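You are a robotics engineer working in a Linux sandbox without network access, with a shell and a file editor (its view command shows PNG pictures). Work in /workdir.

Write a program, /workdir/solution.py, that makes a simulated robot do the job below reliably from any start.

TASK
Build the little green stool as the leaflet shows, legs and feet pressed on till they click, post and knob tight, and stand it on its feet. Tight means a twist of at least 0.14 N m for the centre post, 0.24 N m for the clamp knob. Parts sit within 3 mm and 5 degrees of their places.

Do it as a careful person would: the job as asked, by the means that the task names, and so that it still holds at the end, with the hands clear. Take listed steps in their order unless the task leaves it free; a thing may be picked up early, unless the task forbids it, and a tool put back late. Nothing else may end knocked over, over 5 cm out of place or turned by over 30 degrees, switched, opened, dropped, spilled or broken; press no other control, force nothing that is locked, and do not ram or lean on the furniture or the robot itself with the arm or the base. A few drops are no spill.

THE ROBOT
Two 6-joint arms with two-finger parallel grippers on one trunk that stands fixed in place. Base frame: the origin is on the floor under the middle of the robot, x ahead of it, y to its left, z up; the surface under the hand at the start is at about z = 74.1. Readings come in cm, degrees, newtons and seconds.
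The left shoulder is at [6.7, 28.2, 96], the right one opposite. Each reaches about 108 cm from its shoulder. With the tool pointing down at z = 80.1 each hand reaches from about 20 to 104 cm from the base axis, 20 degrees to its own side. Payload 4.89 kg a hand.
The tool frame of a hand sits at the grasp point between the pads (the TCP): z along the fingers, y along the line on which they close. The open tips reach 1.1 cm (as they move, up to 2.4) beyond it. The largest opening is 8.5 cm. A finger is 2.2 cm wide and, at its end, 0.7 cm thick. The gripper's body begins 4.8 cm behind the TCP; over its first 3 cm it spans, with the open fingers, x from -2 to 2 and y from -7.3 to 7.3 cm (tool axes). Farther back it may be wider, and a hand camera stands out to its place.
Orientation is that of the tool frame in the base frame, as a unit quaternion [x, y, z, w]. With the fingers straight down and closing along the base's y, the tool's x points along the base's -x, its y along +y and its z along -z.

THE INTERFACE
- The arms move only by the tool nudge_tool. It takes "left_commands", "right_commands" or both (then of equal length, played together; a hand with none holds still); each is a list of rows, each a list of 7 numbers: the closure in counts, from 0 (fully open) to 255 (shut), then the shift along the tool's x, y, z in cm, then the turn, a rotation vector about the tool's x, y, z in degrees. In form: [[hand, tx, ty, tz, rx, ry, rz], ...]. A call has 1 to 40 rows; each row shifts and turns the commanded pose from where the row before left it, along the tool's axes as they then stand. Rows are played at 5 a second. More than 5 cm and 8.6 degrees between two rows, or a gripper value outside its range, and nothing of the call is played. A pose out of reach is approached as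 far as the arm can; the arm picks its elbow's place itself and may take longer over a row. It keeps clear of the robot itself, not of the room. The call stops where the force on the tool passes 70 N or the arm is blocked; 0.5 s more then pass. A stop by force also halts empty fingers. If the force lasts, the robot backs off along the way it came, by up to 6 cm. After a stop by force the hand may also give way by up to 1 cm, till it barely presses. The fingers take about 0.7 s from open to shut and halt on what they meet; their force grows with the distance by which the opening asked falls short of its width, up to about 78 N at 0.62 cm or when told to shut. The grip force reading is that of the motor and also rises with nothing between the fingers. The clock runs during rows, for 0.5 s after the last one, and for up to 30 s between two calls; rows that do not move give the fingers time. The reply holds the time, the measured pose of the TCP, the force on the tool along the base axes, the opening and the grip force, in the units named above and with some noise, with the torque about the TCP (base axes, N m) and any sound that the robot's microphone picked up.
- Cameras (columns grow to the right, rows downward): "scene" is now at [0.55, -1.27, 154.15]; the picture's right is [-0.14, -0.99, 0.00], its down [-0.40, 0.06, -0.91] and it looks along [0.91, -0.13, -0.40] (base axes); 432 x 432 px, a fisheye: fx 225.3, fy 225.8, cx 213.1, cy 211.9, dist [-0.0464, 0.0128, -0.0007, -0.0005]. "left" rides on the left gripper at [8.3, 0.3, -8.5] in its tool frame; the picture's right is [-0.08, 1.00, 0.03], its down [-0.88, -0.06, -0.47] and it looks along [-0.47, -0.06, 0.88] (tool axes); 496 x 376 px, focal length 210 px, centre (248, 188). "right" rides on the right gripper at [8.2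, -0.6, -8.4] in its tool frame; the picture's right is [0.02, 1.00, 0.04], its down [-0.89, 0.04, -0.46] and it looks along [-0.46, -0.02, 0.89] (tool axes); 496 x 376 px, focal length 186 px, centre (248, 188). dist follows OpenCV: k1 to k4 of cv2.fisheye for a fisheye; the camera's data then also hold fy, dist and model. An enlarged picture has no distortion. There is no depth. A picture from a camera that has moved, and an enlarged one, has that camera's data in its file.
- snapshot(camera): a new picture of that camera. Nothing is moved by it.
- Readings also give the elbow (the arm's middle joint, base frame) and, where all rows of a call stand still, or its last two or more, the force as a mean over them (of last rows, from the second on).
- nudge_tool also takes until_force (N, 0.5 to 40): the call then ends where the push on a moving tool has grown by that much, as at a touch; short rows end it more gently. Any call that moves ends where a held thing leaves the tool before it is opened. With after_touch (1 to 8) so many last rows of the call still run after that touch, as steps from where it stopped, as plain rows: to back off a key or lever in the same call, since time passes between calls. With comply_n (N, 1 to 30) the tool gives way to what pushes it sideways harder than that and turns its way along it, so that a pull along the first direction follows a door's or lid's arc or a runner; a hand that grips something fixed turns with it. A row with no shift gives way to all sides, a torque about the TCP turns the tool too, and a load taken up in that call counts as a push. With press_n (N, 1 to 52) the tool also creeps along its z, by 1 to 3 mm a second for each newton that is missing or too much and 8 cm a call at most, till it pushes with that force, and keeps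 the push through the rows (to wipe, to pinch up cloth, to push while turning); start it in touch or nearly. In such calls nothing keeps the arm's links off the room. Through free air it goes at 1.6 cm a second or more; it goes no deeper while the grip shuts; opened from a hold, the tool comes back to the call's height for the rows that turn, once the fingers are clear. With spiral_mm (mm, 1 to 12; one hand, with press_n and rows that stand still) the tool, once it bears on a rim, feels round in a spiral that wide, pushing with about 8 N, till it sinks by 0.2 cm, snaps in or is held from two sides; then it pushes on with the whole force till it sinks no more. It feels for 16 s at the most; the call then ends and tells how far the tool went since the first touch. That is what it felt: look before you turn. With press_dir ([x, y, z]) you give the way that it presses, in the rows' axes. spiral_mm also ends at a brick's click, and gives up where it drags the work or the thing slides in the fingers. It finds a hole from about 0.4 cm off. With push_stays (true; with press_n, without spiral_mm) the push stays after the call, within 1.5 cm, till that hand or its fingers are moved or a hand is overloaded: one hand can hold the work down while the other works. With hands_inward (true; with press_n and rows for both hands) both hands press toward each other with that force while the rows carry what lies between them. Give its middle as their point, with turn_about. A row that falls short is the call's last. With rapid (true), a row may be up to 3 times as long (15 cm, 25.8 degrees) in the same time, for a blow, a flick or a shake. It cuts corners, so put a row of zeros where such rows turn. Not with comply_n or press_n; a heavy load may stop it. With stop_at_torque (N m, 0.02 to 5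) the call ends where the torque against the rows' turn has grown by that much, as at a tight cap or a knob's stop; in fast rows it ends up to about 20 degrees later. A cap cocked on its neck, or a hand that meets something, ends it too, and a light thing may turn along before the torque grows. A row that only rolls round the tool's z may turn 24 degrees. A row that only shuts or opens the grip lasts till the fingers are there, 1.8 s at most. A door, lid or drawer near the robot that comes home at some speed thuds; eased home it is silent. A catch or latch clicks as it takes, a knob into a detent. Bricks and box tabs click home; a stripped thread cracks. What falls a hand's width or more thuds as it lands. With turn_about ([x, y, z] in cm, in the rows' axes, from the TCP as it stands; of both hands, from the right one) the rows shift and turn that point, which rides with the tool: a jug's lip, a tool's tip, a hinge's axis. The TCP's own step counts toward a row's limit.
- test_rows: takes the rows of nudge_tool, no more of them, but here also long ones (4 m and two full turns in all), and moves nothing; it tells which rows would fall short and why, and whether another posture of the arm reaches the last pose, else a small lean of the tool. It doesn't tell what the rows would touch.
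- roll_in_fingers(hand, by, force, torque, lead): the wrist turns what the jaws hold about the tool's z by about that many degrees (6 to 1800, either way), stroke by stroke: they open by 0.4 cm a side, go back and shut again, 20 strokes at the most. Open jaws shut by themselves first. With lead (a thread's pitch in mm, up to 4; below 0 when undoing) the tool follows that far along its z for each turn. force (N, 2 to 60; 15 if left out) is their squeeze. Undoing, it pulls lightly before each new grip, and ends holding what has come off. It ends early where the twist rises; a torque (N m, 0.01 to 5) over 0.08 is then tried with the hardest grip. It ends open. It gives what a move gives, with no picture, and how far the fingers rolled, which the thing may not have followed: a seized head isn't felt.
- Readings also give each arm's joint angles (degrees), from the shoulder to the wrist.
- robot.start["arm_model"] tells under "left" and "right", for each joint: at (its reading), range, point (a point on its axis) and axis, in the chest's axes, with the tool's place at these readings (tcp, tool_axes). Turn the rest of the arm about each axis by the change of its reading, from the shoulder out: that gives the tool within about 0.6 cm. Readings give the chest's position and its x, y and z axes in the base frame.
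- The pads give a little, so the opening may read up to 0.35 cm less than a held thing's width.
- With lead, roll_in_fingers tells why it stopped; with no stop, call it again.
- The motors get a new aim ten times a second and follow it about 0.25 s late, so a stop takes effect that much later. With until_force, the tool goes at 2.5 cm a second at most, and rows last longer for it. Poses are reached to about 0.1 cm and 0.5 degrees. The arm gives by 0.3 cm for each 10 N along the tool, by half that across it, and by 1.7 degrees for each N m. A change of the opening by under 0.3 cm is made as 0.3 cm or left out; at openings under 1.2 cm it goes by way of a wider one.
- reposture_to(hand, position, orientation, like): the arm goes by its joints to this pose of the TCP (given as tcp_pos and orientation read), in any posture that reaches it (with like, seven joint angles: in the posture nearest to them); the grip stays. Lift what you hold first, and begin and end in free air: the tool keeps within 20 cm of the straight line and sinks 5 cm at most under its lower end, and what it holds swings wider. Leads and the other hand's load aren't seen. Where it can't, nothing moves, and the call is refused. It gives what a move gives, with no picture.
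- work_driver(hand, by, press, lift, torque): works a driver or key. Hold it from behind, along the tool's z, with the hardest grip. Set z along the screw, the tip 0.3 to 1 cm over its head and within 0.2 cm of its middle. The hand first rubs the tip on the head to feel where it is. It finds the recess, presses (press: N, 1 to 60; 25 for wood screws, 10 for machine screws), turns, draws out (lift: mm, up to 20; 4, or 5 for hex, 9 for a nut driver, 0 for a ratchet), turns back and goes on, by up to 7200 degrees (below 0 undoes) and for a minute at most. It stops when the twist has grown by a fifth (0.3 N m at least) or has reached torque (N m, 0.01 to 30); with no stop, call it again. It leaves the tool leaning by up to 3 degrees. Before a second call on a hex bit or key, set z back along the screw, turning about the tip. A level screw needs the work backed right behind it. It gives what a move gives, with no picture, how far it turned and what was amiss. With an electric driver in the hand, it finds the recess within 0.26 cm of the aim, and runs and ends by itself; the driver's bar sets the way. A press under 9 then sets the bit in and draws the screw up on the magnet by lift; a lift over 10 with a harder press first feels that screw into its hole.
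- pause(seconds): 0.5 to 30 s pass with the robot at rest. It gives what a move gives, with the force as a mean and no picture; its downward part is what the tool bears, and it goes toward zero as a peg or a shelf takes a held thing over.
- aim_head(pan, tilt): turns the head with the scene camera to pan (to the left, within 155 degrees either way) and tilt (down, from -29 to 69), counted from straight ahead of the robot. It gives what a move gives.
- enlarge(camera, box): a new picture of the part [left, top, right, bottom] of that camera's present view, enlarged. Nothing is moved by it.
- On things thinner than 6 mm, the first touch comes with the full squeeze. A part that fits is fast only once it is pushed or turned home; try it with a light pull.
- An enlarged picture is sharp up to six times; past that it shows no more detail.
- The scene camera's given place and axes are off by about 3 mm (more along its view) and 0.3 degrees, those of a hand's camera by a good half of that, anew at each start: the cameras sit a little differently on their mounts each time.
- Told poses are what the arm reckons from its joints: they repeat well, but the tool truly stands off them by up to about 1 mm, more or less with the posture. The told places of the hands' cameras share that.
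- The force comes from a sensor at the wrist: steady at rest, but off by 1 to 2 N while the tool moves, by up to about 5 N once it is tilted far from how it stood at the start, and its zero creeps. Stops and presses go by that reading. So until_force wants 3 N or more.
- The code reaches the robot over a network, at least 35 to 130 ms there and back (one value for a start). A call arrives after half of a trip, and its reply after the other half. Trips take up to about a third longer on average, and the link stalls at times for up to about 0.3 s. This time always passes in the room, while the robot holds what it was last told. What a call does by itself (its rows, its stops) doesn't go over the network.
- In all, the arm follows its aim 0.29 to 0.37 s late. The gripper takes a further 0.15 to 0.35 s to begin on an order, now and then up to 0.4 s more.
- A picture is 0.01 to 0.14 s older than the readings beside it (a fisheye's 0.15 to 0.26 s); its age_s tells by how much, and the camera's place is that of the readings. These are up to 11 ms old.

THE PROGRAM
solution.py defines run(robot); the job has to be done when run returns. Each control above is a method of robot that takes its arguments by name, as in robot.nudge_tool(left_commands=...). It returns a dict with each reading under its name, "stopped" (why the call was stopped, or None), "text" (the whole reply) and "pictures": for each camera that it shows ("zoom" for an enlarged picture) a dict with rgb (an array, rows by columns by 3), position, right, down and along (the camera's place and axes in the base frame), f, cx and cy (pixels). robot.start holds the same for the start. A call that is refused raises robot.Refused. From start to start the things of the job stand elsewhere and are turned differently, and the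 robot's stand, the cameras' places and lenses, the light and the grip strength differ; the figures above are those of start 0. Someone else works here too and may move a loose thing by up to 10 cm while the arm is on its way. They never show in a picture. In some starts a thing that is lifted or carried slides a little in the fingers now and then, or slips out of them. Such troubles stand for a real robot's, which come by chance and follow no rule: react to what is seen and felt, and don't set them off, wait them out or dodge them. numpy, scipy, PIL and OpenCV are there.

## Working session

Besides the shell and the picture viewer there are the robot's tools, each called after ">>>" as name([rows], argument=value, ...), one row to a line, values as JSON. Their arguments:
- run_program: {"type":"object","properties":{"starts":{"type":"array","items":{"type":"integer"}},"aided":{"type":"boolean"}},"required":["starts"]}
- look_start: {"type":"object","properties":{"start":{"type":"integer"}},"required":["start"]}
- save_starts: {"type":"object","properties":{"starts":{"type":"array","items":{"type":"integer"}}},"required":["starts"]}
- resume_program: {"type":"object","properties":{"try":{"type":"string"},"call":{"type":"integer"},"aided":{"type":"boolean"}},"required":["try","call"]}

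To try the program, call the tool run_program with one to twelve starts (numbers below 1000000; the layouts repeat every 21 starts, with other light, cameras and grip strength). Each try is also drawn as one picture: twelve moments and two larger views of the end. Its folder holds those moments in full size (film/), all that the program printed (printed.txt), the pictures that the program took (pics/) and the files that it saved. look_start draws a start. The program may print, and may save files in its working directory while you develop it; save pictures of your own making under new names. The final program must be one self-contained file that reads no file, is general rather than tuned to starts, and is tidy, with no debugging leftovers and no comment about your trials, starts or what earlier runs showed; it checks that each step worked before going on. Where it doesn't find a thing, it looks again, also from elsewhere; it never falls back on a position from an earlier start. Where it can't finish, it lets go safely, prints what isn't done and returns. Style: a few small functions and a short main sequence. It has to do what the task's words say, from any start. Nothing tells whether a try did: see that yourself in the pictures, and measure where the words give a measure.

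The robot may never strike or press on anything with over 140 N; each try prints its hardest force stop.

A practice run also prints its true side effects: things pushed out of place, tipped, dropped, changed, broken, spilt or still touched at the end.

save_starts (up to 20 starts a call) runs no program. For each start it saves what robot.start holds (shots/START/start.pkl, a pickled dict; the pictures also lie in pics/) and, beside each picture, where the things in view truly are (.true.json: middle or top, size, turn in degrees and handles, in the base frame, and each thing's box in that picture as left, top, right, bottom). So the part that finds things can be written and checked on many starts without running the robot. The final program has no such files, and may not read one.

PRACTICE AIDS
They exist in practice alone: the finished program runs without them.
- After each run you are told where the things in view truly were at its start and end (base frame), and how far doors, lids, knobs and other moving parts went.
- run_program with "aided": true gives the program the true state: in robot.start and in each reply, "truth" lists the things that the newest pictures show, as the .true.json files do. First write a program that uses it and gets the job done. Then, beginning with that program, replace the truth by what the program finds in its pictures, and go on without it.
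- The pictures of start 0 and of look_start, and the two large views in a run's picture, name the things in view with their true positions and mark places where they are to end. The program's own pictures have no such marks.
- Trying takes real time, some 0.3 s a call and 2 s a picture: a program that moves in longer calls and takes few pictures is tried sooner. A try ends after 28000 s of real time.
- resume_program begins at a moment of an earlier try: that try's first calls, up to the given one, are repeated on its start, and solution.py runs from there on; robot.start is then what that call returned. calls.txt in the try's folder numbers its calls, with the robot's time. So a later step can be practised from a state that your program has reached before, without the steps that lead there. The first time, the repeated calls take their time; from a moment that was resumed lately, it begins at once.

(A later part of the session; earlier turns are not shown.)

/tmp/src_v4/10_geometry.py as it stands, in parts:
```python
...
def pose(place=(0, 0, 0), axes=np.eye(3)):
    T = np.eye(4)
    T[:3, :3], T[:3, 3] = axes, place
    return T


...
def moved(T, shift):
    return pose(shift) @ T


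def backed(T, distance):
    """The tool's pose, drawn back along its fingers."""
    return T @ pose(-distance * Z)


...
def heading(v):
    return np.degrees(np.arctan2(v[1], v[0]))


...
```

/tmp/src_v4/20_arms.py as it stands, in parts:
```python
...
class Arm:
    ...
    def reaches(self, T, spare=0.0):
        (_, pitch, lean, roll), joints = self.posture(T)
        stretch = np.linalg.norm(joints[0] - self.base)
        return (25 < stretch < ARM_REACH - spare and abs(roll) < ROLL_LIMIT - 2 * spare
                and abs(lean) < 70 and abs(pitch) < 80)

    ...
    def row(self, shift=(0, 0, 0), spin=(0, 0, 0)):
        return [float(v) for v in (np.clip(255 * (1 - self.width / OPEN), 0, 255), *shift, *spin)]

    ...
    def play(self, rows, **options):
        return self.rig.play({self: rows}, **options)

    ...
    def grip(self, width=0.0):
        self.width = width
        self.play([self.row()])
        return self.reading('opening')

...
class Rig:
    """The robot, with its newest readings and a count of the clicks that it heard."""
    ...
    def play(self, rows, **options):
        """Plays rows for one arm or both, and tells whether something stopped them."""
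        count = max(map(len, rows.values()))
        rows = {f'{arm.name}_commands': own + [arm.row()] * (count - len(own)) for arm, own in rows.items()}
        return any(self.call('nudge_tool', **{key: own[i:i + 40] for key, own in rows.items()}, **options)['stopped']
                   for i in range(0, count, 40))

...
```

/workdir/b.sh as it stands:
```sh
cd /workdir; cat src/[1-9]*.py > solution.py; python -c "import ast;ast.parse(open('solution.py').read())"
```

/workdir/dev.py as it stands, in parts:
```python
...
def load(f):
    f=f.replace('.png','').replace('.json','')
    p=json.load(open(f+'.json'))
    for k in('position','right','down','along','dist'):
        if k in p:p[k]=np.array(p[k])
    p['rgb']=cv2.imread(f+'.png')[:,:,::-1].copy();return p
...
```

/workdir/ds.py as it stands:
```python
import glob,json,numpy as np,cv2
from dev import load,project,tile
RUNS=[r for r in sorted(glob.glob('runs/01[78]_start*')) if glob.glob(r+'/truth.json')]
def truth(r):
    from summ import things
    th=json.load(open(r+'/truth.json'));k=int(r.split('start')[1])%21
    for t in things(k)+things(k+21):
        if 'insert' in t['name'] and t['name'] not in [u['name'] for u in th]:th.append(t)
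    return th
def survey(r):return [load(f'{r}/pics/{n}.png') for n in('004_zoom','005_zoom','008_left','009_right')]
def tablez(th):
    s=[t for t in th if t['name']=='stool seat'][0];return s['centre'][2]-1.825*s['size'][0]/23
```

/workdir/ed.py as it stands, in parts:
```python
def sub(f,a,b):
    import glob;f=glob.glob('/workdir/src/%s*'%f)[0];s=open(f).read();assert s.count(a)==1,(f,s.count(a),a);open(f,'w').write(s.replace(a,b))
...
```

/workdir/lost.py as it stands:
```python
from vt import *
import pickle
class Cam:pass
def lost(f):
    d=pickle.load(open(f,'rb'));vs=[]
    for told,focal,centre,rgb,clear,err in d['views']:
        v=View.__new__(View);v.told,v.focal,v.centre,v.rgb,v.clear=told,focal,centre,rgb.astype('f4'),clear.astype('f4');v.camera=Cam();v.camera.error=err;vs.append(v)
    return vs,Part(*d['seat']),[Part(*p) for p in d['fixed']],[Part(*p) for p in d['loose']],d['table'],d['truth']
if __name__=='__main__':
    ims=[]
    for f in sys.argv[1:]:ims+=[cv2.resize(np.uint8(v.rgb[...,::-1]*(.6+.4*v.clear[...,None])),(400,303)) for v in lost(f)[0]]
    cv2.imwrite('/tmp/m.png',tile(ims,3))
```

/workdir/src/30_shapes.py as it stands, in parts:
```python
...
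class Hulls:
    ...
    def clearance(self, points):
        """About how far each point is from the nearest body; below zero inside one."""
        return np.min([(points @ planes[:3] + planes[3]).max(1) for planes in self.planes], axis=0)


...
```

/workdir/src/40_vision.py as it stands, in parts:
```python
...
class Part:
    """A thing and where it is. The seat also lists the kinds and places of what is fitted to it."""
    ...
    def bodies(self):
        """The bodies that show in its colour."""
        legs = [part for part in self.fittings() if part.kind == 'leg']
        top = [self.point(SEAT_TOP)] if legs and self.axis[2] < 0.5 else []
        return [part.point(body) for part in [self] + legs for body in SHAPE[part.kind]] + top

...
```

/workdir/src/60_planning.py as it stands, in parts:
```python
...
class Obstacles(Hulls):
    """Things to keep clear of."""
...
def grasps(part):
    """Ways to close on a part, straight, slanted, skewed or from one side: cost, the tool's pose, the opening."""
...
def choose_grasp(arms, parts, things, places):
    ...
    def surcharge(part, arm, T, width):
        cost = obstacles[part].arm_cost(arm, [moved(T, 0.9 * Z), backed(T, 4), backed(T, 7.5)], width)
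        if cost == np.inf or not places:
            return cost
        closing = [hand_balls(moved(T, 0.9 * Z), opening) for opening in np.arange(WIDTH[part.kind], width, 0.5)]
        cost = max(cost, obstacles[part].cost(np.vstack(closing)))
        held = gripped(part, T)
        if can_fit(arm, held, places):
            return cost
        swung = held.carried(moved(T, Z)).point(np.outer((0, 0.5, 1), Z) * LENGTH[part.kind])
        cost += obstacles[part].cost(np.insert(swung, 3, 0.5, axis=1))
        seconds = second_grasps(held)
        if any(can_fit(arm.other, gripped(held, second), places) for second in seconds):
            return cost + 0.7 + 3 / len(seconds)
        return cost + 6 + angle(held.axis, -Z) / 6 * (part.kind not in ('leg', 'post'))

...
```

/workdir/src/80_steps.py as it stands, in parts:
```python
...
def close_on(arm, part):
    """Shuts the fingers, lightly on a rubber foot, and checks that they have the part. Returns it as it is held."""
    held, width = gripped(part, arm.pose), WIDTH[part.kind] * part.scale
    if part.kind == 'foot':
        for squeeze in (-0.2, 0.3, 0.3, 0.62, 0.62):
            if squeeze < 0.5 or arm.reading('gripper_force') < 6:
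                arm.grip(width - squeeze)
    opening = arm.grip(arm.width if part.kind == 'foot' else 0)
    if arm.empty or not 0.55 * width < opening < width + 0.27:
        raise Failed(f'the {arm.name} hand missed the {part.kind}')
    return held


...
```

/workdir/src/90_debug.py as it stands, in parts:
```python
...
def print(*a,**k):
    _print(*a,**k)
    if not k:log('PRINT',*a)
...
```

```bash
cd /workdir && cat r.sh; cat t19.py; cat x_drop.py; cat c.sh; (time python t6.py) 2>&1 | tail -30
```

```text
# usage: sh r.sh runs/NNN_startS call [extra.py]
cd /workdir; sh b.sh; echo "_RESUME='$(base64 -w0 $1/state$(printf %04d $2).pkl)'" >> solution.py; [ -n "$3" ] && cat $3 >> solution.py; true
from lost import *
ims=[]
for a in sys.argv[1:]:
    f,kind=a.split(':');vs,seat,fixed,loose,table,th=lost(f);t0=time.time()
    c=Cloud(kind,vs,seat);g=c.guesses();t1=time.time()-t0
    print(f,'%.1fs'%t1,{(tuple(u['centre']),u['tilt']) for u in th if NAMES.get(u['name'])==kind and np.linalg.norm(u['centre']-seat.middle)<20})
    done=[]
    for v in vs:v.hide([b for p in seat.fittings() for b in p.solids()])
    for s,p in g:
        if all(np.linalg.norm(p.middle-o.middle)>3 or angle(p.axis,o.axis)%155>25 for o in done) and len(done)<5:
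            done.append(p);o=[]
            for View.lenient in (0,1):q=refined(p,vs);o+=[q.middle,'%.2f'%q.quality]
            print('  %.2f'%s,p.middle,'->',*o,q.axis)
            if len(done)==1 and kind=='brace':cv2.imwrite('/tmp/m.png',tile([draw(v,[q],False) for v in vs],3))

import os
def _shoot(b,tag):
    views=b.circle(b.seat.centre,b.seat.point(4*Z),17);b.park();views.append(b.scene.look((),b.seat.point(5*Z),20))
    th=_TH['l']
    _pk.dump(dict(views=[(v.told,v.focal,v.centre,v.rgb.astype('f2'),v.clear.astype('u1'),v.camera.error) for v in views],seat=_pp(b.seat),fixed=list(map(_pp,b.fixed)),loose=list(map(_pp,b.loose)),table=b.table,truth=th),open(f'lost_{tag}.pkl','wb'))
def _drop(b,kind,rng):
    arm=fetch(b,kind);at=b.seat.vacant(kind)[rng.integers(len(b.seat.vacant(kind)))]
    p=b.seat.point(np.multiply(at,(*rng.uniform(.3,.85,2),1))+[*rng.uniform(-3,3,2)*(kind=='brace'),0])
    T=min(fitting_poses(arm.held,pose(p+(LEAD[kind]+1.5)*Z,b.seat.pose[:3,:3]@turn(Z,rng.uniform(-40,40))@turn(rng.normal(size=3),8))),key=lambda T:abs(arm.posture(T)[0][3]))
    b.go(arm,arm.drawn_in(T));arm.held=None;arm.grip(OPEN);arm.move(arm.drawn_in(moved(arm.pose,6*Z)));b.survey()
sed -e "s/'turn_about': \[[^]]*\],\? \?//" -e 's/  */ /g' -e 's/(right hand)//;s/(left hand)//' -e 's/the force on the tool changed by as much as was asked/touch/' -e 's/the torque grew by the amount asked/torque/' -e "s/'//g" | grep -v 'enlarge\|snapshot' | cut -c1-${1:-200}
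26 [18. -6.] |bra e0.2 q0.53 |leg e0.3 q0.60 |pos e0.2 q0.60 |kno e0.2 q0.57 |foo e0.4 q0.43 5s
27 [23.  0.] |bra e0.2 q0.54 |leg e0.5 q0.41 |pos e0.3 q0.46 |kno e0.2 q0.49 |foo e0.3 q0.48 5s
28 [15.  5.] |bra e0.2 q0.50 |leg e0.4 q0.44 |pos e0.1 q0.51 |kno e0.1 q0.55 |foo e0.2 q0.29 5s
29 [24.  3.] |bra e0.2 q0.52 |leg e0.6 q0.26 |pos e0.3 q0.51 |kno e0.1 q0.65 |foo e0.3 q0.36 5s
30 [17.  2.] |bra e0.6 q0.43 |leg e0.5 q0.57 |pos e0.2 q0.30 |kno e0.4 q0.59 |foo e0.5 q0.43 5s
31 [ 18. -10.] |bra e0.3 q0.56 |leg e0.4 q0.59 |pos e0.3 q0.34 |kno e0.3 q0.42 |foo e0.6 q0.30 5s
32 [22. -6.] |bra e0.2 q0.43 |leg e0.5 q0.56 |pos e0.1 q0.28 |kno e0.4 q0.71 |foo e0.3 q0.58 6s
33 [18.  2.] |bra e0.4 q0.41 |leg e0.8 q0.48 |pos e0.3 q0.49 |kno e0.3 q0.64 |foo e0.5 q0.34 5s
34 [18.  4.] |bra e0.3 q0.39 |leg e0.4 q0.32 |pos e0.3 q0.58 |kno e0.2 q0.70 |foo e0.3 q0.53 5s
35 [17.  1.] |bra e0.3 q0.63 |leg e0.4 q0.45 |pos e0.2 q0.67 |kno e0.2 q0.78 |foo e0.4 q0.56 5s
36 [19. -3.] |bra e0.1 q0.47 |leg e0.3 q0.63 |pos e0.3 q0.58 |kno e0.2 q0.66 |foo e0.3 q0.39 5s
37 [18. -2.] |bra e0.2 q0.56 |leg e0.4 q0.71 |pos e0.3 q0.43 |kno e0.4 q0.76 |foo e0.2 q0.48 5s
38 [23. -4.] |bra e0.2 q0.53 |leg e0.4 q0.56 |pos e0.2 q0.70 |kno e0.1 q0.59 |foo e0.2 q0.48 5s
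39 [19. -2.] |bra e0.4 q0.43 |leg e0.6 q0.64 |pos e0.2 q0.51 |kno e0.1 q0.74 |foo e0.5 q0.63 5s
40 [22. -3.] |bra e0.1 q0.57 |leg e0.7 q0.31 |pos e0.4 q0.36 |kno e0.2 q0.55 |foo e0.1 q0.66 5s
41 [18. -4.] |bra e0.2 q0.42 |leg e0.3 q0.42 |pos e0.4 q0.33 |kno e0.3 q0.64 |foo e0.4 q0.41 5s
42 [24.  8.] |bra e0.4 q0.41 |leg e0.8 q0.29 |pos e0.2 q0.51 |kno e0.2 q0.59 |foo e0.3 q0.38 5s
43 [23. -1.] |bra e0.2 q0.38 |leg e0.3 q0.64 |pos e0.3 q0.60 |kno e0.4 q0.54 |foo e0.4 q0.38 4s
45 [20. -0.] |bra e0.3 q0.64 |leg e0.5 q0.43 |pos e0.3 q0.40 |kno e0.2 q0.72 |foo e0.3 q0.56 5s
46 [16.  4.] |bra e0.3 q0.52 |leg e0.6 q0.55 |pos e0.3 q0.59 |kno e0.4 q0.62 |foo e0.2 q0.35 5s

real	1m45.908s
user	1m47.344s
sys	0m1.773s
```

```bash
cd /workdir && cat t12.py; cat lost.py; (time timeout 550 python t12.py) 2>&1 | tail -30 | cut -c1-230
```

```text
from vt import *
import pickle
W=pickle.load(open('/tmp/W.pkl','rb'))
class Rb:start={}
g=Rig(Rb)
def put(a,T):g.state[a.name+'_tcp_pos']=T[:3,3];g.state[a.name+'_orientation']=Rotation.from_matrix(T[:3,:3]).as_quat()
def far(s):return max(np.linalg.norm(s.point([*k,0])[:2]-g.right.base[:2]) for k in SOCKETS)
ims=[];import os;FAST=os.environ.get('F')
for r in RUNS:
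    if sys.argv[1:] and r[-2:] not in sys.argv[1:]:continue
    t0=time.time();known=[Part(*p) for p in W[r][0]];out=r[-2:];marks=[]
    im=np.zeros((*GRID.shape[:2],3));im[...,0]=footprint(known[2].bodies())*90;im[...,2]=footprint([b for p in known[1:] if p.kind!='table' for b in p.solids()])*120+footprint([b for p in known[5:] for b in p.solids()])*120
    for a in g.arms:put(a,a.rest)
    for k in STEPS:
        for at in STEPS[k]:
            seat=known[0]
            if len(seat.fitted)<2 and far(seat)>86:
                _,arm,T,_=choose_grasp(g.arms,[seat],known,[]);put(arm,T);arm.held=gripped(seat,T);T2=choose_spot(arm,arm.held,T,known[1:]);put(arm,arm.rest)
                known[0]=seat=arm.held.carried(T2);arm.held=None;out+=f' >{far(seat):.0f}'
            if FAST:known.remove([p for p in known if p.kind==k][0]);seat.fitted+=((k,at),);continue
            places=[seat.place(a) for a in seat.vacant(k)]
            try:
                p,arm,T,w=choose_grasp(g.arms,[p for p in known if p.kind==k],known,places);known.remove(p);h=gripped(p,T);c=Obstacles(known).arm_cost(arm,[moved(T,.9*Z),backed(T,4),backed(T,7.5)],w)
                mode='' if can_fit(arm,h,places) else 'h' if second_grasps(h) else 'SET'
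                if mode=='h' and len(marks)<2:
                    put(arm,T);M=choose_meeting(arm,second_grasps(h)[0],seat,known[1:]);put(arm,arm.rest);marks.append(h.carried(M).middle)
                if k!='foot':out+=f" {k[0]}:{arm.name[0].upper()}{mode}"+(f"<{angle(T[:3,2],-Z):.0f}" if angle(T[:3,2],-Z)>8 else '')+(f"!{c:.1f}" if c>1.5 else '')+(f"w{w:.1f}" if w>6 else '')
            except Failed as e:out+=f" {k[0]}:NONE({e})"
            seat.fitted+=((k,at),)
    out+=' %.0fs'%(time.time()-t0);t0=time.time();im[...,1]=footprint(seat.solids())*70
    for q in range(2):
        try:arm,grip,c1,c2=choose_quarter_turn(g.arms,seat,known[1:]);st=[seat]+c1+c2
        except Failed as e:out+=' FLIPNONE';break
        poses=[x.pose@grip for x in [seat]+c1]+guiding(c2,grip)
        c=Obstacles(known[1:]).arm_cost(arm,poses,5)
        seat=c2[-1];out+=f" F{arm.name[0]} {arm.posture(poses[0])[0][1:].round()}{arm.posture(poses[-1])[0][1:].round()} c{c:.1f} up{seat.axis[2]:.2f}"
        cv2.drawContours(im,cv2.findContours(footprint([np.vstack(seat.solids())]).astype('u1'),cv2.RETR_LIST,1)[0],-1,[(0,255,255),(255,255,255)][q],1)
    for m in marks:cv2.circle(im,tuple(np.int32((m[:2]-GRID[0,0])*3)),4,(255,255,0),-1)
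    ims.append(im.astype('u1').transpose(1,0,2)[::-1,::-1][20:].copy())
    print(' '.join(out.split()),'%.0fs'%(time.time()-t0),flush=True)
cv2.imwrite('/tmp/m.png',tile(ims,4))
from vt import *
import pickle
class Cam:pass
def lost(f):
    d=pickle.load(open(f,'rb'));vs=[]
    for told,focal,centre,rgb,clear,err in d['views']:
        v=View.__new__(View);v.told,v.focal,v.centre,v.rgb,v.clear=told,focal,centre,rgb.astype('f4'),clear.astype('f4');v.camera=Cam();v.camera.error=err;vs.append(v)
    return vs,Part(*d['seat']),[Part(*p) for p in d['fixed']],[Part(*p) for p in d['loose']],d['table'],d['truth']
if __name__=='__main__':
    ims=[]
    for f in sys.argv[1:]:ims+=[cv2.resize(np.uint8(v.rgb[...,::-1]*(.6+.4*v.clear[...,None])),(400,303)) for v in lost(f)[0]]
    cv2.imwrite('/tmp/m.png',tile(ims,3))
26 >87 p:Lh<13!2.3 >87 l:Lh l:Lh l:Lh<9 l:Lh<12 b:R k:R 5s Fl [ -52. 35. -156.][ 25. -26. -137.] c0.3 up-0.10 Fl [ 3. -5. -28.][ 35. -58. -40.] c0.1 up-1.00 1s
27 >84 p:Lh<8 l:Lh l:Lh<8 l:LSET<44!3.5 l:LSET<44!9.8w6.4 b:R k:R 5s Fl [ -55. 29. -161.][ 11. -34. -109.] c0.3 up-0.10 Fl [-25. -7. -2.][-52. -50. 47.] c0.1 up-1.00 1s
28 >84 p:Lh l:L l:Lh l:Lh<9 l:Lh<13 b:RSET k:R 9s Fl [ -44. 46. -143.][ -4. -35. -84.] c0.2 up-0.10 Fr [ 2. 5. 23.][-26. 61. -29.] c0.1 up-1.00 1s
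29 >91 p:Lh >91 l:L l:Lh l:Lh<8 l:Lh<12 b:R<19 k:R 3s Fl [ -58. 21. -167.][ -9. -35. -75.] c0.3 up-0.10 Fl [-25. 6. 25.][-47. -54. 41.] c0.1 up-1.00 1s
30 >84 p:Lh l:L<11 l:Lh l:Lh l:Lh<8 b:R k:R 6s Fr [ 46. -44. 34.][-2. 35. 86.] c0.1 up-0.10 Fr [ -1. 5. -16.][19. 62. 21.] c0.0 up-1.00 1s
31 p:Lh l:L l:Lh l:Lh<31 l:Lh<22!2.7 b:R k:R 9s Fr [ 44. -46. 37.][-1. 35. 88.] c0.1 up-0.10 Fr [ -1. 5. -14.][22. 62. 24.] c0.0 up-1.00 1s
32 >85 p:Lh l:Lh l:Lh l:Lh<16 l:Lh<30w7.8 b:R k:L 6s Fl [ -51. 38. -154.][-18. -31. -58.] c0.3 up-0.10 Fl [-3. -5. 35.][-16. -63. 18.] c0.1 up-1.00 1s
33 >87 p:Lh >87 l:Lh l:Lh l:Lh<10 l:LSET<32 b:R k:L 3s Fl [ -57. 25. -164.][ 14. -33. -114.] c0.3 up-0.10 Fl [-24. -8. -5.][ 8. -66. -20.] c0.0 up-1.00 1s
34 >87 p:Lh >87 l:L l:Lh<8 l:Lh<8 l:Lh b:R k:L 7s Fl [ -51. 38. -153.][ 24. -27. -135.] c0.3 up-0.10 Fl [-20. -17. -26.][-17. -66. 7.] c0.0 up-1.00 1s
35 >92 p:Lh >93 l:L l:Lh l:Lh l:Lh<19 b:R k:R 3s Fr [ -55. 29. -162.][ 9. -34. -106.] c0.3 up-0.10 Fr [-25. -6. 1.][-11. -66. 1.] c0.0 up-1.00 1s
36 >82 p:Lh l:Lh l:L<21 l:Lh l:Lh<16 b:R k:R 6s Fr [ 14. -59. 74.][ 19. 30. 125.] c0.2 up-0.10 Fr [ 1. 5. 16.][21. 62. 24.] c0.0 up-1.00 1s
37 >85 p:Lh!1.9 l:Lh l:Lh l:Lh<8 l:Lh<16 b:R k:L 5s Fl [ -55. 29. -162.][ 10. -34. -107.] c0.3 up-0.10 Fl [-25. -6. 1.][ -7. -66. -4.] c0.0 up-1.00 1s
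38 >83 p:Lh l:Lh l:Lh<8 l:Lh<20!1.9 l:Lh<30w6.4 b:R k:R 4s Fr [ 35. -52. 48.][ 3. 35. 95.] c0.2 up-0.10 Fr [-1. 5. -8.][30. 60. 34.] c0.1 up-1.00 1s
39 >87 p:Lh<8 >87 l:Lh l:Lh l:Lh<16 l:Lh<32w7.8 b:R k:L 3s Fl [ -56. 28. -163.][ 11. -34. -109.] c0.3 up-0.10 Fl [-25. -7. -1.][ -5. -67. -6.] c0.0 up-1.00 1s
40 >91 p:Lh >92 l:L l:L<23 l:Lh<16 l:LSET<44w7.8 b:R k:L 5s Fl [ -57. 23. -166.][ 12. -34. -110.] c0.3 up-0.10 Fl [-25. -7. -2.][ -1. -67. -11.] c0.0 up-1.00 1s
41 >84 p:Lh l:L l:Lh l:Lh l:Lh b:R<10 k:R 3s Fl [ -29. 55. -123.][ 28. -23. -143.] c0.2 up-0.10 Fl [ 3. -5. -34.][ -3. -64. 3.] c0.1 up-1.00 1s
42 >84 p:Lh l:L l:Lh l:Lh l:Lh<8 b:R k:L 2s Fl [ -55. 29. -161.][ 9. -34. -106.] c0.3 up-0.10 Fl [-25. -5. 2.][ -9. -66. -2.] c0.0 up-1.00 1s
43 >83 p:Lh l:Lh l:Lh l:Lh<8 l:Lh b:R k:R 3s Fl [ -55. 30. -161.][-13. -33. -68.] c0.3 up-0.10 Fr [ 1. 5. 13.][13. 63. 15.] c0.0 up-1.00 1s
45 >95 p:Lh >85 l:L<10 l:Lh l:Lh!1.9 l:LSET<32w6.4 b:R k:L 7s Fl [ -55. 28. -162.][ 9. -34. -106.] c0.3 up-0.10 Fl [-25. -6. 1.][ -9. -66. -2.] c0.0 up-1.00 1s
46 >84 p:Lh l:Lh l:Lh l:Lh l:Lh<8 b:R k:R 5s Fl [ -49. 40. -151.][ 24. -27. -134.] c0.3 up-0.10 Fl [-20. -16. -24.][-20. -65. 10.] c0.0 up-1.00 1s

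real	1m55.080s
user	1m55.137s
sys	0m0.116s
```

>>> run_program(starts=[48,49,53,14,54,56,57,58], aided=true)

```text
start 48: the program ran to its end; ended at 510 s after 286 calls; force stops 0; side effects: none; picture: runs/030_start48/film.png
truly, at the start (base frame, cm): stool seat middle [83.6, -10.6, 76.5], turned -177.0 degrees; cross brace middle [94.7, -35.3, 76.6], turned -141.0 degrees; centre post middle [76.4, 21.8, 76.7], turned -128.0 degrees; stool leg middle [73.4, 30.0, 76.9], turned -85.0 degrees; stool leg middle [78.3, 7.9, 76.2], turned -94.0 degrees; stool leg middle [103.7, 19.3, 76.4], turned -50.0 degrees; stool leg middle [102.1, 14.0, 76.4], turned 80.0 degrees; clamp knob middle [75.4, -46.7, 76.4], turned 3.0 degrees; rubber foot middle [74.8, -31.1, 76.6], turned 132.0 degrees; rubber foot middle [71.5, 15.3, 76.5], turned 128.0 degrees; rubber foot middle [67.8, -29.2, 75.7], turned 73.0 degrees; rubber foot middle [70.7, -38.4, 76.2], turned 4.0 degrees; stool brace insert middle [85.5, -38.3, 75.4], turned -91.0 degrees; stool leg insert middle [84.7, 20.3, 76.2], turned -96.0 degrees
truly, at the end (base frame, cm): stool seat middle [73.9, -9.9, 76.5], turned -91.0 degrees; cross brace middle [94.7, -35.3, 76.6], turned -141.0 degrees; centre post middle [73.9, -9.9, 81.1], turned 128.0 degrees; stool leg middle [79.7, -18.5, 82.4], turned -28.0 degrees; stool leg middle [67.7, -18.2, 82.4], turned -49.0 degrees; stool leg middle [80.1, -1.6, 82.4], turned -143.0 degrees; stool leg middle [104.9, 10.9, 76.2], turned -45.0 degrees; clamp knob middle [75.4, -46.7, 76.4], turned 3.0 degrees; rubber foot middle [74.8, -31.1, 76.6], turned 132.0 degrees; rubber foot middle [71.2, 13.9, 76.5], turned 131.0 degrees; rubber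 foot middle [67.8, -29.2, 75.7], turned 73.0 degrees; rubber foot middle [70.7, -38.4, 76.2], turned 4.0 degrees
Mishap: the leg is no longer where it was seen.
Mishap: there is no way to take a leg.
Mishap: there is no way to take a leg.
Mishap: there is no way to take a leg.
Mishap: there is no way to take a leg.
Mishap: there is no way to take a leg.
Mishap: there is no way to take a leg.
Mishap: there is no way to take a leg.
Mishap: there is no way to take a leg.
Not done: fit a leg, fit a brace, fit a knob, tighten the knob, fit a foot, fit a foot, fit a foot, fit a foot, stand the stool on its feet.

start 49: the program ran to its end; ended at 984 s after 556 calls; force stops 0; side effects: none; picture: runs/030_start49/film.png
truly, at the start (base frame, cm): stool seat middle [89.9, -11.7, 75.8], turned -147.0 degrees; cross brace middle [99.4, -50.8, 75.7], turned -118.0 degrees; centre post middle [66.3, 18.6, 76.0], turned 4.0 degrees; stool leg middle [65.3, 10.0, 75.9], turned -98.0 degrees; stool leg middle [91.1, 10.4, 75.4], turned -76.0 degrees; stool leg middle [93.5, 29.9, 75.5], turned -88.0 degrees; stool leg middle [87.3, 17.2, 81.7], turned 8.0 degrees; clamp knob middle [74.6, -52.7, 75.7], turned -67.0 degrees; rubber foot middle [79.7, -33.2, 75.9], turned 169.0 degrees; rubber foot middle [69.1, 7.3, 75.8], turned -18.0 degrees; rubber foot middle [78.0, -40.8, 75.9], turned -70.0 degrees; rubber foot middle [74.7, -46.5, 75.9], turned 102.0 degrees; stool leg insert middle [77.8, 18.4, 75.5], turned -69.0 degrees
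truly, at the end (base frame, cm): stool seat middle [85.4, -11.5, 87.3], turned -34.0 degrees; cross brace middle [85.4, -11.4, 80.1], turned -34.0 degrees; stool leg middle [95.4, -11.3, 81.6], turned -73.0 degrees; stool leg middle [75.4, -11.6, 81.6], turned 46.0 degrees; stool leg middle [88.9, -20.8, 81.6], turned -109.0 degrees; stool leg middle [81.9, -2.1, 81.6], turned 135.0 degrees; rubber foot middle [75.4, -11.6, 75.1], turned -23.0 degrees; rubber foot middle [81.9, -2.1, 75.1], turned 165.0 degrees; rubber foot middle [88.9, -20.8, 75.1], turned 35.0 degrees; rubber foot middle [95.4, -11.3, 75.1], turned 138.0 degrees
Mishap: the brace is no longer where it was seen.
The stool is built and stands on its feet.

start 53: the program ran to its end; ended at 1016 s after 568 calls; force stops 0; side effects: none; picture: runs/030_start53/film.png
truly, at the start (base frame, cm): stool seat middle [81.4, -0.5, 76.3], turned -80.0 degrees; cross brace middle [88.2, -38.2, 76.4], turned 160.0 degrees; centre post middle [69.5, 28.7, 76.6], turned 121.0 degrees; stool leg middle [69.8, 22.3, 76.8], turned -10.0 degrees; stool leg middle [70.4, 12.8, 76.0], turned -87.0 degrees; stool leg middle [101.6, 31.9, 76.0], turned -177.0 degrees; stool leg middle [105.7, 22.1, 76.0], turned -30.0 degrees; clamp knob middle [67.8, 37.4, 76.2], turned -25.0 degrees; rubber foot middle [65.7, -24.1, 76.3], turned 77.0 degrees; rubber foot middle [68.9, -42.7, 76.3], turned -175.0 degrees; rubber foot middle [68.0, -35.7, 76.3], turned -119.0 degrees; rubber foot middle [72.0, -24.9, 76.3], turned 125.0 degrees; stool leg insert middle [79.6, 29.2, 76.0], turned -85.0 degrees; stool brace insert middle [78.4, -30.2, 75.1], turned -78.0 degrees
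truly, at the end (base frame, cm): stool seat middle [79.9, 0.9, 88.7], turned 2.0 degrees; cross brace middle [79.8, 0.9, 81.0], turned 2.0 degrees; stool leg middle [71.4, -5.6, 82.6], turned 104.0 degrees; stool leg middle [88.4, 7.4, 82.6], turned -3.0 degrees; stool leg middle [70.9, 6.7, 82.6], turned 170.0 degrees; rubber foot middle [88.4, 7.4, 75.6], turned 22.0 degrees; rubber foot middle [71.4, -5.6, 75.6], turned -138.0 degrees; rubber foot middle [70.9, 6.7, 75.6], turned 63.0 degrees
Mishap: the left hand missed the leg.
The stool is built and stands on its feet.

start 14: the program ran to its end; ended at 946 s after 528 calls; force stops 0; side effects: none; picture: runs/030_start14/film.png
truly, at the start (base frame, cm): stool seat middle [87.5, 9.3, 76.2], turned -126.0 degrees; cross brace middle [86.7, -23.4, 76.2], turned 94.0 degrees; centre post middle [64.1, 44.4, 76.4], turned 180.0 degrees; stool leg middle [75.0, 28.1, 76.2], turned -144.0 degrees; stool leg middle [83.0, 51.4, 82.1], turned -48.0 degrees; stool leg middle [97.9, 42.0, 75.9], turned -43.0 degrees; stool leg middle [91.7, 54.2, 75.9], turned 117.0 degrees; clamp knob middle [74.5, -8.7, 76.1], turned 56.0 degrees; rubber foot middle [74.3, -28.5, 76.3], turned 5.0 degrees; rubber foot middle [73.8, -20.7, 76.3], turned -113.0 degrees; rubber foot middle [72.9, -14.4, 76.3], turned -162.0 degrees; rubber foot middle [67.3, 30.3, 76.2], turned 93.0 degrees; stool leg insert middle [77.7, 40.5, 75.9], turned -81.0 degrees; stool brace insert middle [83.4, -19.1, 75.1], turned -94.0 degrees
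truly, at the end (base frame, cm): stool seat middle [82.3, 11.1, 87.7], turned -151.0 degrees; cross brace middle [82.3, 11.1, 80.6], turned 29.0 degrees; stool leg middle [72.4, 12.1, 82.1], turned 131.0 degrees; stool leg middle [86.6, 20.2, 82.1], turned 63.0 degrees; stool leg middle [78.0, 2.1, 82.1], turned 120.0 degrees; rubber foot middle [78.0, 2.1, 75.5], turned 126.0 degrees; rubber foot middle [72.4, 12.1, 75.5], turned -38.0 degrees; rubber foot middle [86.6, 20.2, 75.5], turned -79.0 degrees; desk fan vanes middle [45.3, -75.3, 121.9], turned to 0.0 degrees (shut 0.0, open 180.0); desk fan speed dial middle [45.0, -72.5, 100.1], turned to 0.0 degrees (shut 0.0, open 120.0)
truly, parts that move: desk fan vanes turns from 0 (shut) to 180 (open) degrees: 0 at the start, 0 to 0 on the way, 0 at the end; desk fan speed dial turns from 0 (shut) to 120 (open) degrees: 0 at the start, 0 to 0 on the way, 0 at the end
The stool is built and stands on its feet.

start 54: the program ran to its end; ended at 1093 s after 588 calls; force stops 0; side effects: none; picture: runs/030_start54/film.png
truly, at the start (base frame, cm): stool seat middle [87.6, -3.9, 75.5], turned -4.0 degrees; cross brace middle [88.2, -34.6, 75.7], turned 139.0 degrees; centre post middle [86.8, 46.7, 75.0], turned 44.0 degrees; stool leg middle [74.5, 35.6, 75.9], turned 3.0 degrees; stool leg middle [75.6, 22.8, 75.9], turned -31.0 degrees; stool leg middle [103.7, 21.2, 75.2], turned -79.0 degrees; stool leg middle [101.3, 17.7, 80.6], turned -154.0 degrees; clamp knob middle [84.1, 14.1, 74.6], turned -98.0 degrees; rubber foot middle [74.6, -27.1, 75.6], turned 69.0 degrees; rubber foot middle [68.9, -42.0, 75.6], turned 82.0 degrees; rubber foot middle [64.6, -25.5, 75.6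], turned 85.0 degrees; rubber foot middle [68.9, -37.4, 75.6], turned -169.0 degrees; stool brace insert middle [79.0, -31.8, 74.4], turned -84.0 degrees
truly, at the end (base frame, cm): stool seat middle [79.9, 0.7, 86.9], turned 0.0 degrees; cross brace middle [79.8, 0.7, 79.8], turned -180.0 degrees; stool leg middle [88.0, 6.5, 81.3], turned -4.0 degrees; stool leg middle [71.7, 6.4, 81.3], turned 26.0 degrees; stool leg middle [71.7, -5.0, 81.3], turned -3.0 degrees; rubber foot middle [71.7, -5.0, 74.8], turned -118.0 degrees; rubber foot middle [88.0, 6.5, 74.8], turned -56.0 degrees; rubber foot middle [71.7, 6.4, 74.8], turned 160.0 degrees
Mishap: the brace slipped out of the right hand.
The stool is built and stands on its feet.

start 56: the program ran to its end; ended at 1053 s after 563 calls; force stops 0; side effects: none; picture: runs/030_start56/film.png
truly, at the start (base frame, cm): stool seat middle [87.5, 9.3, 76.2], turned -126.0 degrees; cross brace middle [86.7, -23.3, 76.2], turned 94.0 degrees; centre post middle [64.1, 44.5, 76.4], turned 180.0 degrees; stool leg middle [75.0, 28.2, 76.2], turned -144.0 degrees; stool leg middle [83.0, 51.5, 82.1], turned -48.0 degrees; stool leg middle [100.6, 39.0, 75.9], turned 135.0 degrees; stool leg middle [91.7, 54.2, 75.9], turned 117.0 degrees; clamp knob middle [74.5, -8.7, 76.1], turned 56.0 degrees; rubber foot middle [74.3, -28.5, 76.3], turned 5.0 degrees; rubber foot middle [73.8, -20.7, 76.3], turned -113.0 degrees; rubber foot middle [72.9, -14.4, 76.3], turned -162.0 degrees; rubber foot middle [67.3, 30.3, 76.2], turned 93.0 degrees; stool leg insert middle [77.7, 40.5, 75.9], turned -81.0 degrees; stool brace insert middle [83.4, -19.1, 75.1], turned -94.0 degrees
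truly, at the end (base frame, cm): stool seat middle [82.5, 11.1, 87.7], turned -153.0 degrees; cross brace middle [82.5, 11.1, 80.6], turned 28.0 degrees; stool leg middle [72.6, 12.4, 82.1], turned 128.0 degrees; stool leg middle [87.1, 20.0, 82.1], turned 61.0 degrees; stool leg middle [77.9, 2.2, 82.1], turned 111.0 degrees; rubber foot middle [77.9, 2.2, 75.5], turned 123.0 degrees; rubber foot middle [72.6, 12.4, 75.5], turned -39.0 degrees; rubber foot middle [92.4, 9.7, 75.5], turned -169.0 degrees; rubber foot middle [87.1, 20.0, 75.5], turned -81.0 degrees; desk fan vanes middle [45.3, -75.3, 121.9], turned to 0.0 degrees (shut 0.0, open 180.0); desk fan speed dial middle [45.1, -72.5, 100.1], turned to 0.0 degrees (shut 0.0, open 120.0)
truly, parts that move: desk fan vanes turns from 0 (shut) to 180 (open) degrees: 0 at the start, 0 to 0 on the way, 0 at the end; desk fan speed dial turns from 0 (shut) to 120 (open) degrees: 0 at the start, 0 to 0 on the way, 0 at the end
Mishap: the leg slipped out of the left hand.
The stool is built and stands on its feet.

start 57: the simulator could not run this start; take another

start 58: the program ran to its end; ended at 910 s after 525 calls; force stops 0; side effects: none; picture: runs/030_start58/film.png
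truly, at the start (base frame, cm): stool seat middle [83.5, -4.9, 75.1], turned 86.0 degrees; cross brace middle [84.3, -43.9, 75.2], turned 172.0 degrees; centre post middle [77.6, 20.0, 75.3], turned 48.0 degrees; stool leg middle [74.4, 22.7, 75.6], turned 54.0 degrees; stool leg middle [76.3, 31.1, 75.6], turned 24.0 degrees; stool leg middle [100.4, 35.0, 74.8], turned -4.0 degrees; stool leg middle [101.3, 24.0, 74.8], turned -96.0 degrees; clamp knob middle [68.2, 23.9, 74.2], turned -22.0 degrees; rubber foot middle [67.3, -29.2, 75.2], turned 12.0 degrees; rubber foot middle [67.8, -47.1, 75.2], turned 93.0 degrees; rubber foot middle [69.4, -35.9, 75.2], turned 65.0 degrees; rubber foot middle [66.7, -39.7, 75.2], turned -133.0 degrees; stool brace insert middle [77.2, -38.8, 74.0], turned -96.0 degrees
truly, at the end (base frame, cm): stool seat middle [81.5, -7.0, 86.8], turned 154.0 degrees; cross brace middle [81.5, -7.0, 79.5], turned -26.0 degrees; stool leg middle [86.3, -15.9, 81.0], turned -135.0 degrees; stool leg middle [91.5, -5.5, 81.0], turned -89.0 degrees; stool leg middle [71.5, -8.5, 81.0], turned 55.0 degrees; stool leg middle [76.7, 1.9, 81.0], turned 80.0 degrees; rubber foot middle [86.3, -15.9, 74.4], turned -23.0 degrees; rubber foot middle [91.5, -5.5, 74.4], turned 155.0 degrees; rubber foot middle [76.7, 1.9, 74.4], turned -172.0 degrees; rubber foot middle [71.5, -8.5, 74.4], turned -173.0 degrees
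The stool is built and stands on its feet.
```

```bash
cd /workdir && ls runs/030_start48 | tail -30 | tr '\n' ' '; grep -n "SURVEY" -A12 runs/030_start48/log.txt | tail -14; grep -n "PRINT" runs/030_start48/log.txt | head -3
```

```text
v0076_load.jpg v0080_load.jpg v0083_seat.jpg v0093_fast.jpg v0124_seen.jpg v0131_load.jpg v0136_load.jpg v0143_load.jpg v0147_load.jpg v0149_seat.jpg v0161_seen.jpg v0168_load.jpg v0173_load.jpg v0180_load.jpg v0184_load.jpg v0186_seat.jpg v0198_seen.jpg v0205_load.jpg v0210_load.jpg v0217_load.jpg v0221_load.jpg v0223_seat.jpg v0243_survey.jpg v0249_survey.jpg v0255_survey.jpg v0261_survey.jpg v0267_survey.jpg v0273_survey.jpg v0279_survey.jpg v0285_survey.jpg --
468:SURVEY table 74.66 scale 1.007 
469-     seat [73.91 -9.85 76.52] ax[-0.  0.  1.] q0.79 ERR[0.01 0.05 0.02] tilt0/0 yaw-0.3 
470-     brace [ 94.72 -35.26  76.89] ax[0.03 0.   1.  ] q0.55 ERR[0.02 0.04 0.29] tilt2/0 yaw-0.6 
471-     leg [105.15  10.88  76.17] ax[0.71 0.71 0.  ] q0.72 ERR[ 0.25 -0.02 -0.03] tilt90/90 
472-     knob [ 75.39 -46.44  76.74] ax[ 0.07 -0.04  1.  ] q0.70 ERR[-0.01  0.26  0.34] tilt4/0 
473-     foot [ 70.74 -38.23  76.44] ax[-0.13  0.02  0.99] q0.65 ERR[0.04 0.17 0.24] tilt8/16 
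474-     foot [ 67.91 -29.14  75.99] ax[0.01 0.   1.  ] q0.61 ERR[0.11 0.06 0.29] tilt1/0 
475-     foot [ 74.82 -31.01  76.77] ax[ 0.08 -0.02  1.  ] q0.59 ERR[0.02 0.09 0.17] tilt4/0 
476-     foot [71.27 13.89 76.71] ax[0.07 0.03 1.  ] q0.58 ERR[ 0.07 -0.01  0.21] tilt4/0
477-== mount leg real 486
478-== pick leg real 486
479-PRINT Mishap: there is no way to take a leg.
480-== free_hands real 487
325:PRINT Mishap: the leg is no longer where it was seen.
346:PRINT Mishap: there is no way to take a leg.
365:PRINT Mishap: there is no way to take a leg.
```

View /workdir/runs/030_start48/film.png

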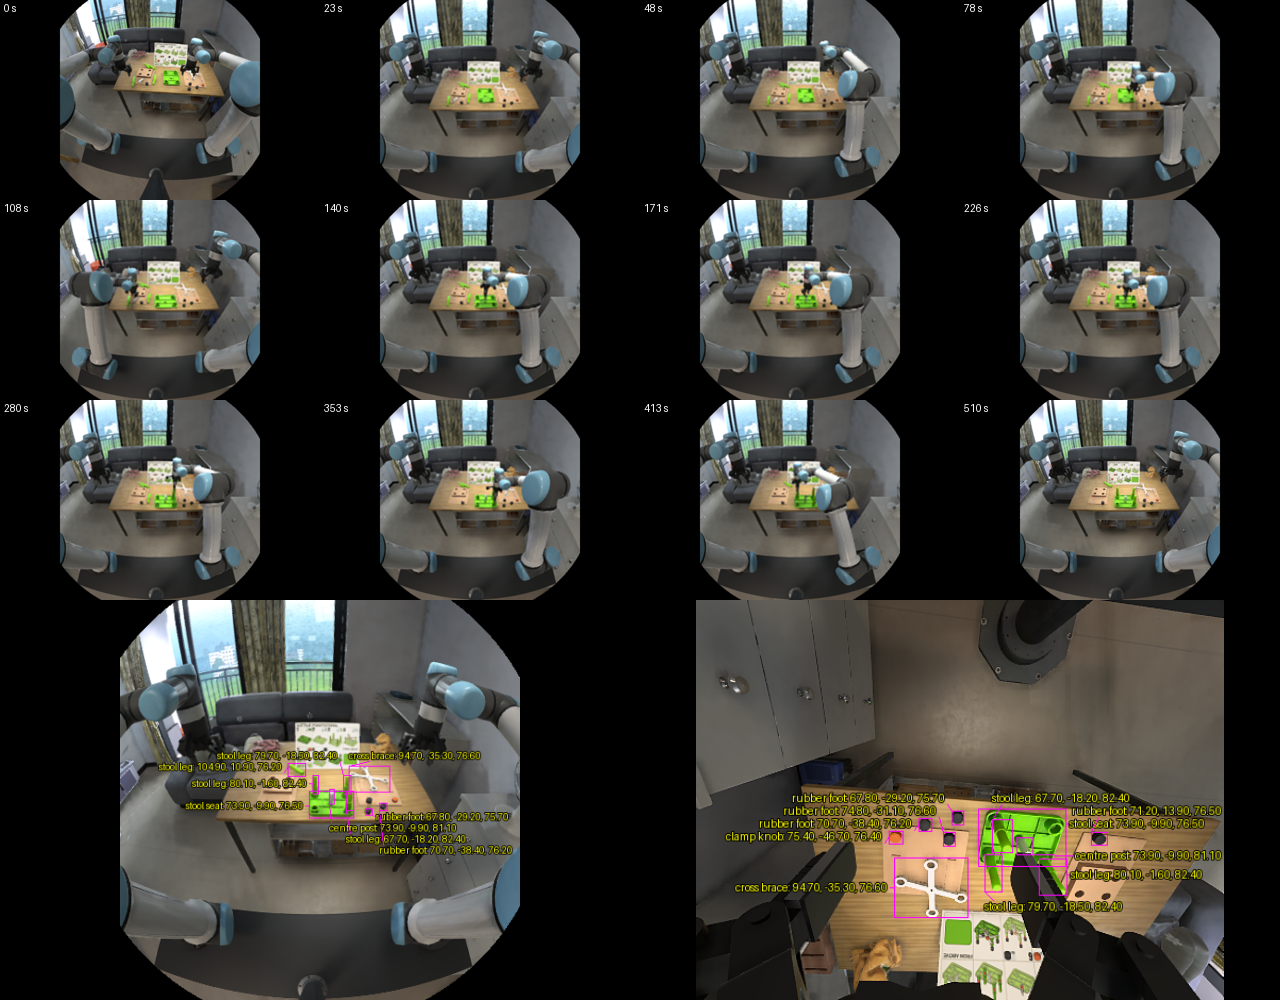

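```bash
cd /workdir && cat vt.py | head -30; ls runs/030_start48/state*; cat > t20.py <<'E'
from vt import *
import pickle
class Rb:start={}
g=Rig(Rb)
def put(a,T):g.state[a.name+'_tcp_pos']=T[:3,3];g.state[a.name+'_orientation']=Rotation.from_matrix(T[:3,:3]).as_quat()
for a in g.arms:put(a,a.rest)
d=pickle.load(open(sys.argv[1],'rb'));seat=Part(*d['seat']);fixed=[Part(*p) for p in d['fixed']];loose=[Part(*p) for p in d['loose']]
if __name__=='__main__':
  for p in fixed:print(p.kind,p.pose[:3,3],heading(p.pose[:3,0]))
  print(fixed[0].bodies())
  for part in [p for p in loose if p.kind==sys.argv[2]]:
    things=fixed+[p for p in loose if p is not part]+[seat];ob={t:Obstacles([t]) for t in things};res=[]
    for cost,T,w in grasps(part):
        for arm in g.arms:
            ps=[moved(T,.9*Z),backed(T,4),backed(T,7.5)]
            if all(arm.reaches(P,.3) for P in ps):
                balls=np.vstack([arm.balls(P,w) for P in ps]);m={t:(o.clearance(balls[:,:3])-balls[:,3]) for t,o in ob.items()};t=min(m,key=lambda t:m[t].min())
                res.append((m[t].min(),t.kind,m[t].argmin()%(len(balls)//3),arm.name,cost,T[:3,3],T[:3,2],w))
    print(part.middle,len(res))
    for r in sorted(res,key=lambda r:-r[0])[:8]:print(*[np.round(x,2) if not isinstance(x,str) else x for x in r])
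E
python t20.py $(ls runs/030_start48/state* | tail -1) leg
```

```text
import glob,json,sys,time
exec(''.join(open(f).read() for f in sorted(glob.glob('src/[1-8]*.py'))))
from ds import RUNS,truth,tablez,load,tile
np.set_printoptions(precision=2,suppress=True,linewidth=220)
NAMES={'stool leg':'leg','centre post':'post','clamp knob':'knob','rubber foot':'foot','cross brace':'brace','stool seat':'seat'}
class Cam:
    def __init__(s,r,name):
        s.name=name;s.arm=name!='scene';s.error=np.zeros(6);s.doubt=np.array([.3,.3,.5,.3,.3,.3])*(.55 if s.arm else 1)
        if s.arm:
            import re
            l=[x for x in open(r+'/log.txt') if x.startswith('  #7 ')][0];p=eval(re.search(name[0].upper()+r'\d+ (\[.*?\])',l)[1]);sd=1 if name=='left' else -1
            s.mount=inverse(pose(p,frame([0,sd*np.sin(.42),-np.cos(.42)],sd*Y)))@camera_pose(load(r+'/pics/'+('008_left' if sd>0 else '009_right')))
    def view(s,f,w=8.5):
        v=View(load(f),s)
        if s.arm:v.hide([placed(v.told@inverse(s.mount),b) for b in fingers(w)])
        return v
def dataset(r):
    C={n:Cam(r,n) for n in('scene','left','right')};P=[f for f in sorted(glob.glob(r+'/pics/*.png')) if '/000_' not in f][1:]
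    sv=[C['scene'].view(P[0]),C['scene'].view(P[1]),C['left'].view(P[3]),C['right'].view(P[4])]
    cal=[C['right' if 'right' in f else 'left'].view(f) for f in P[5:10]]
    idx=json.load(open(r+'/index.json'))[5:] if glob.glob(r+'/index.json') else []
    th=truth(r);seat=[t for t in th if t['name']=='stool seat'][0]
    close=[([t for t in th if t['centre']==c][0],[C['left' if c[1]>seat['centre'][1] else 'right'].view(f,5.2) for f in P[10+2*i:12+2*i]]) for i,(n,c,_) in enumerate(idx)]
    return C,sv,cal,close,th,seat
def draw(v,parts,mask=True):
    im=np.clip(v.rgb[:,:,::-1]*1.3,0,255).astype('u1').copy()
    if mask:cv2.drawContours(im,cv2.findContours((v.clear<.5).astype('u1'),cv2.RETR_LIST,1)[0],-1,(255,255,0),1)
    for p in parts:
        for u in v.project(v.outline(p.bodies(),v.clear)[0]):cv2.circle(im,tuple(np.int32(u*8+4)),4,(255,0,255),-1,shift=3)
    return im
runs/030_start48/state0004.pkl
runs/030_start48/state0038.pkl
runs/030_start48/state0096.pkl
runs/030_start48/state0119.pkl
runs/030_start48/state0156.pkl
runs/030_start48/state0193.pkl
runs/030_start48/state0230.pkl
runs/030_start48/state0235.pkl
runs/030_start48/state0243.pkl
runs/030_start48/state0249.pkl
runs/030_start48/state0255.pkl
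runs/030_start48/state0261.pkl
runs/030_start48/state0267.pkl
runs/030_start48/state0273.pkl
runs/030_start48/state0279.pkl
runs/030_start48/state0285.pkl
runs/030_start48/state0286.pkl
leaflet [106.7  -10.15  74.66] -0.18717085824621968
table [ 61.7  -10.01  74.66] 0.0
tray [ 85.7  -38.01  74.66] -1.9999999999979998
block [89.22 19.76 74.66] -5.673349726884
[array([[106.63, -31.15,  74.66],
       [106.76,  10.85,  74.66],
       [121.76,  10.8 , 100.56],
       [121.63, -31.2 , 100.56]])]
[105.15  10.88  76.17] 7
1.59 block 29 left 8.72 [100.98   7.47  77.42] [ 0.53  0.03 -0.85] 7.8
1.59 block 14 left 8.52 [100.98   7.47  77.42] [ 0.53  0.03 -0.85] 7.8
0.97 block 29 left 9.52 [100.66   7.45  77.31] [ 0.69  0.04 -0.72] 7.8
0.51 block 41 left 9.32 [100.66   7.45  77.31] [ 0.69  0.04 -0.72] 7.8
0.39 block 41 left 8.93 [101.99   8.78  77.31] [ 0.69  0.04 -0.72] 7.8
-0.73 block 41 left 9.23 [103.02   9.8   77.31] [ 0.69  0.04 -0.72] 7.8
-1.85 block 41 left 9.53 [104.05  10.83  77.31] [ 0.69  0.04 -0.72] 7.8
```

View /workdir/runs/030_start48/v0249_survey.jpg

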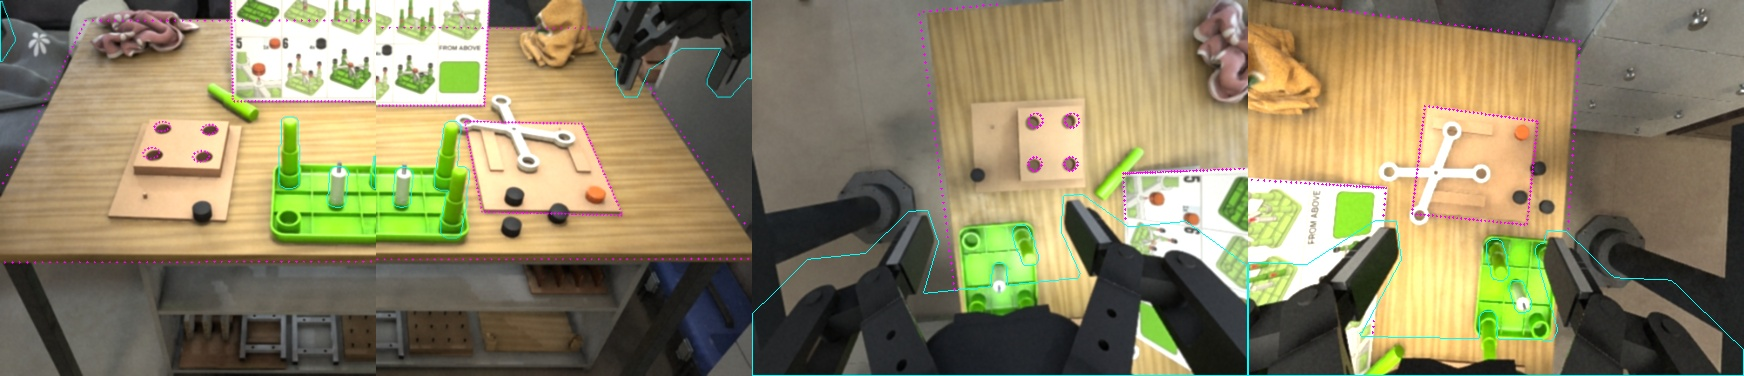

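```bash
cd /workdir && cat ed.py; python - <<'E'
from ed import *
sub('60',"        cost += obstacles[part].cost(np.insert(swung, 3, 0.5, axis=1))\n","        cost += min(obstacles[part].cost(np.insert(swung, 3, 0.5, axis=1)), 25)\n")
sub('80',"""    opening = arm.grip(arm.width if part.kind == 'foot' else 0)
""","""    elif abs(part.axis @ arm.pose[:3, 1]) > 0.3:  # It lies askew, and may swing against something.
        arm.play([[count, *arm.row()[1:]] for count in np.linspace(arm.row()[0], 180, 25)], comply_n=5)
    opening = arm.grip(arm.width if part.kind == 'foot' else 0)
""")
E
cat > x_one.py <<'E'

_rem2=remaining;_N0=[]
def remaining(b):
    r=_rem2(b);_N0.append(len(r))
    return r if len(r)>_N0[0]-_STEPS else []
_STEPS=1
E
sh r.sh runs/030_start48 285 x_one.py
```

```text
def sub(f,a,b):
    import glob;f=glob.glob('/workdir/src/%s*'%f)[0];s=open(f).read();assert s.count(a)==1,(f,s.count(a),a);open(f,'w').write(s.replace(a,b))
def cut(f,a,b,new):
    import glob;f=glob.glob('/workdir/src/%s*'%f)[0];s=open(f).read();assert s.count(a)==1,(f,s.count(a),a);i=s.index(a);j=s.index(b,i) if b else len(s);open(f,'w').write(s[:i]+new+s[j:])
```

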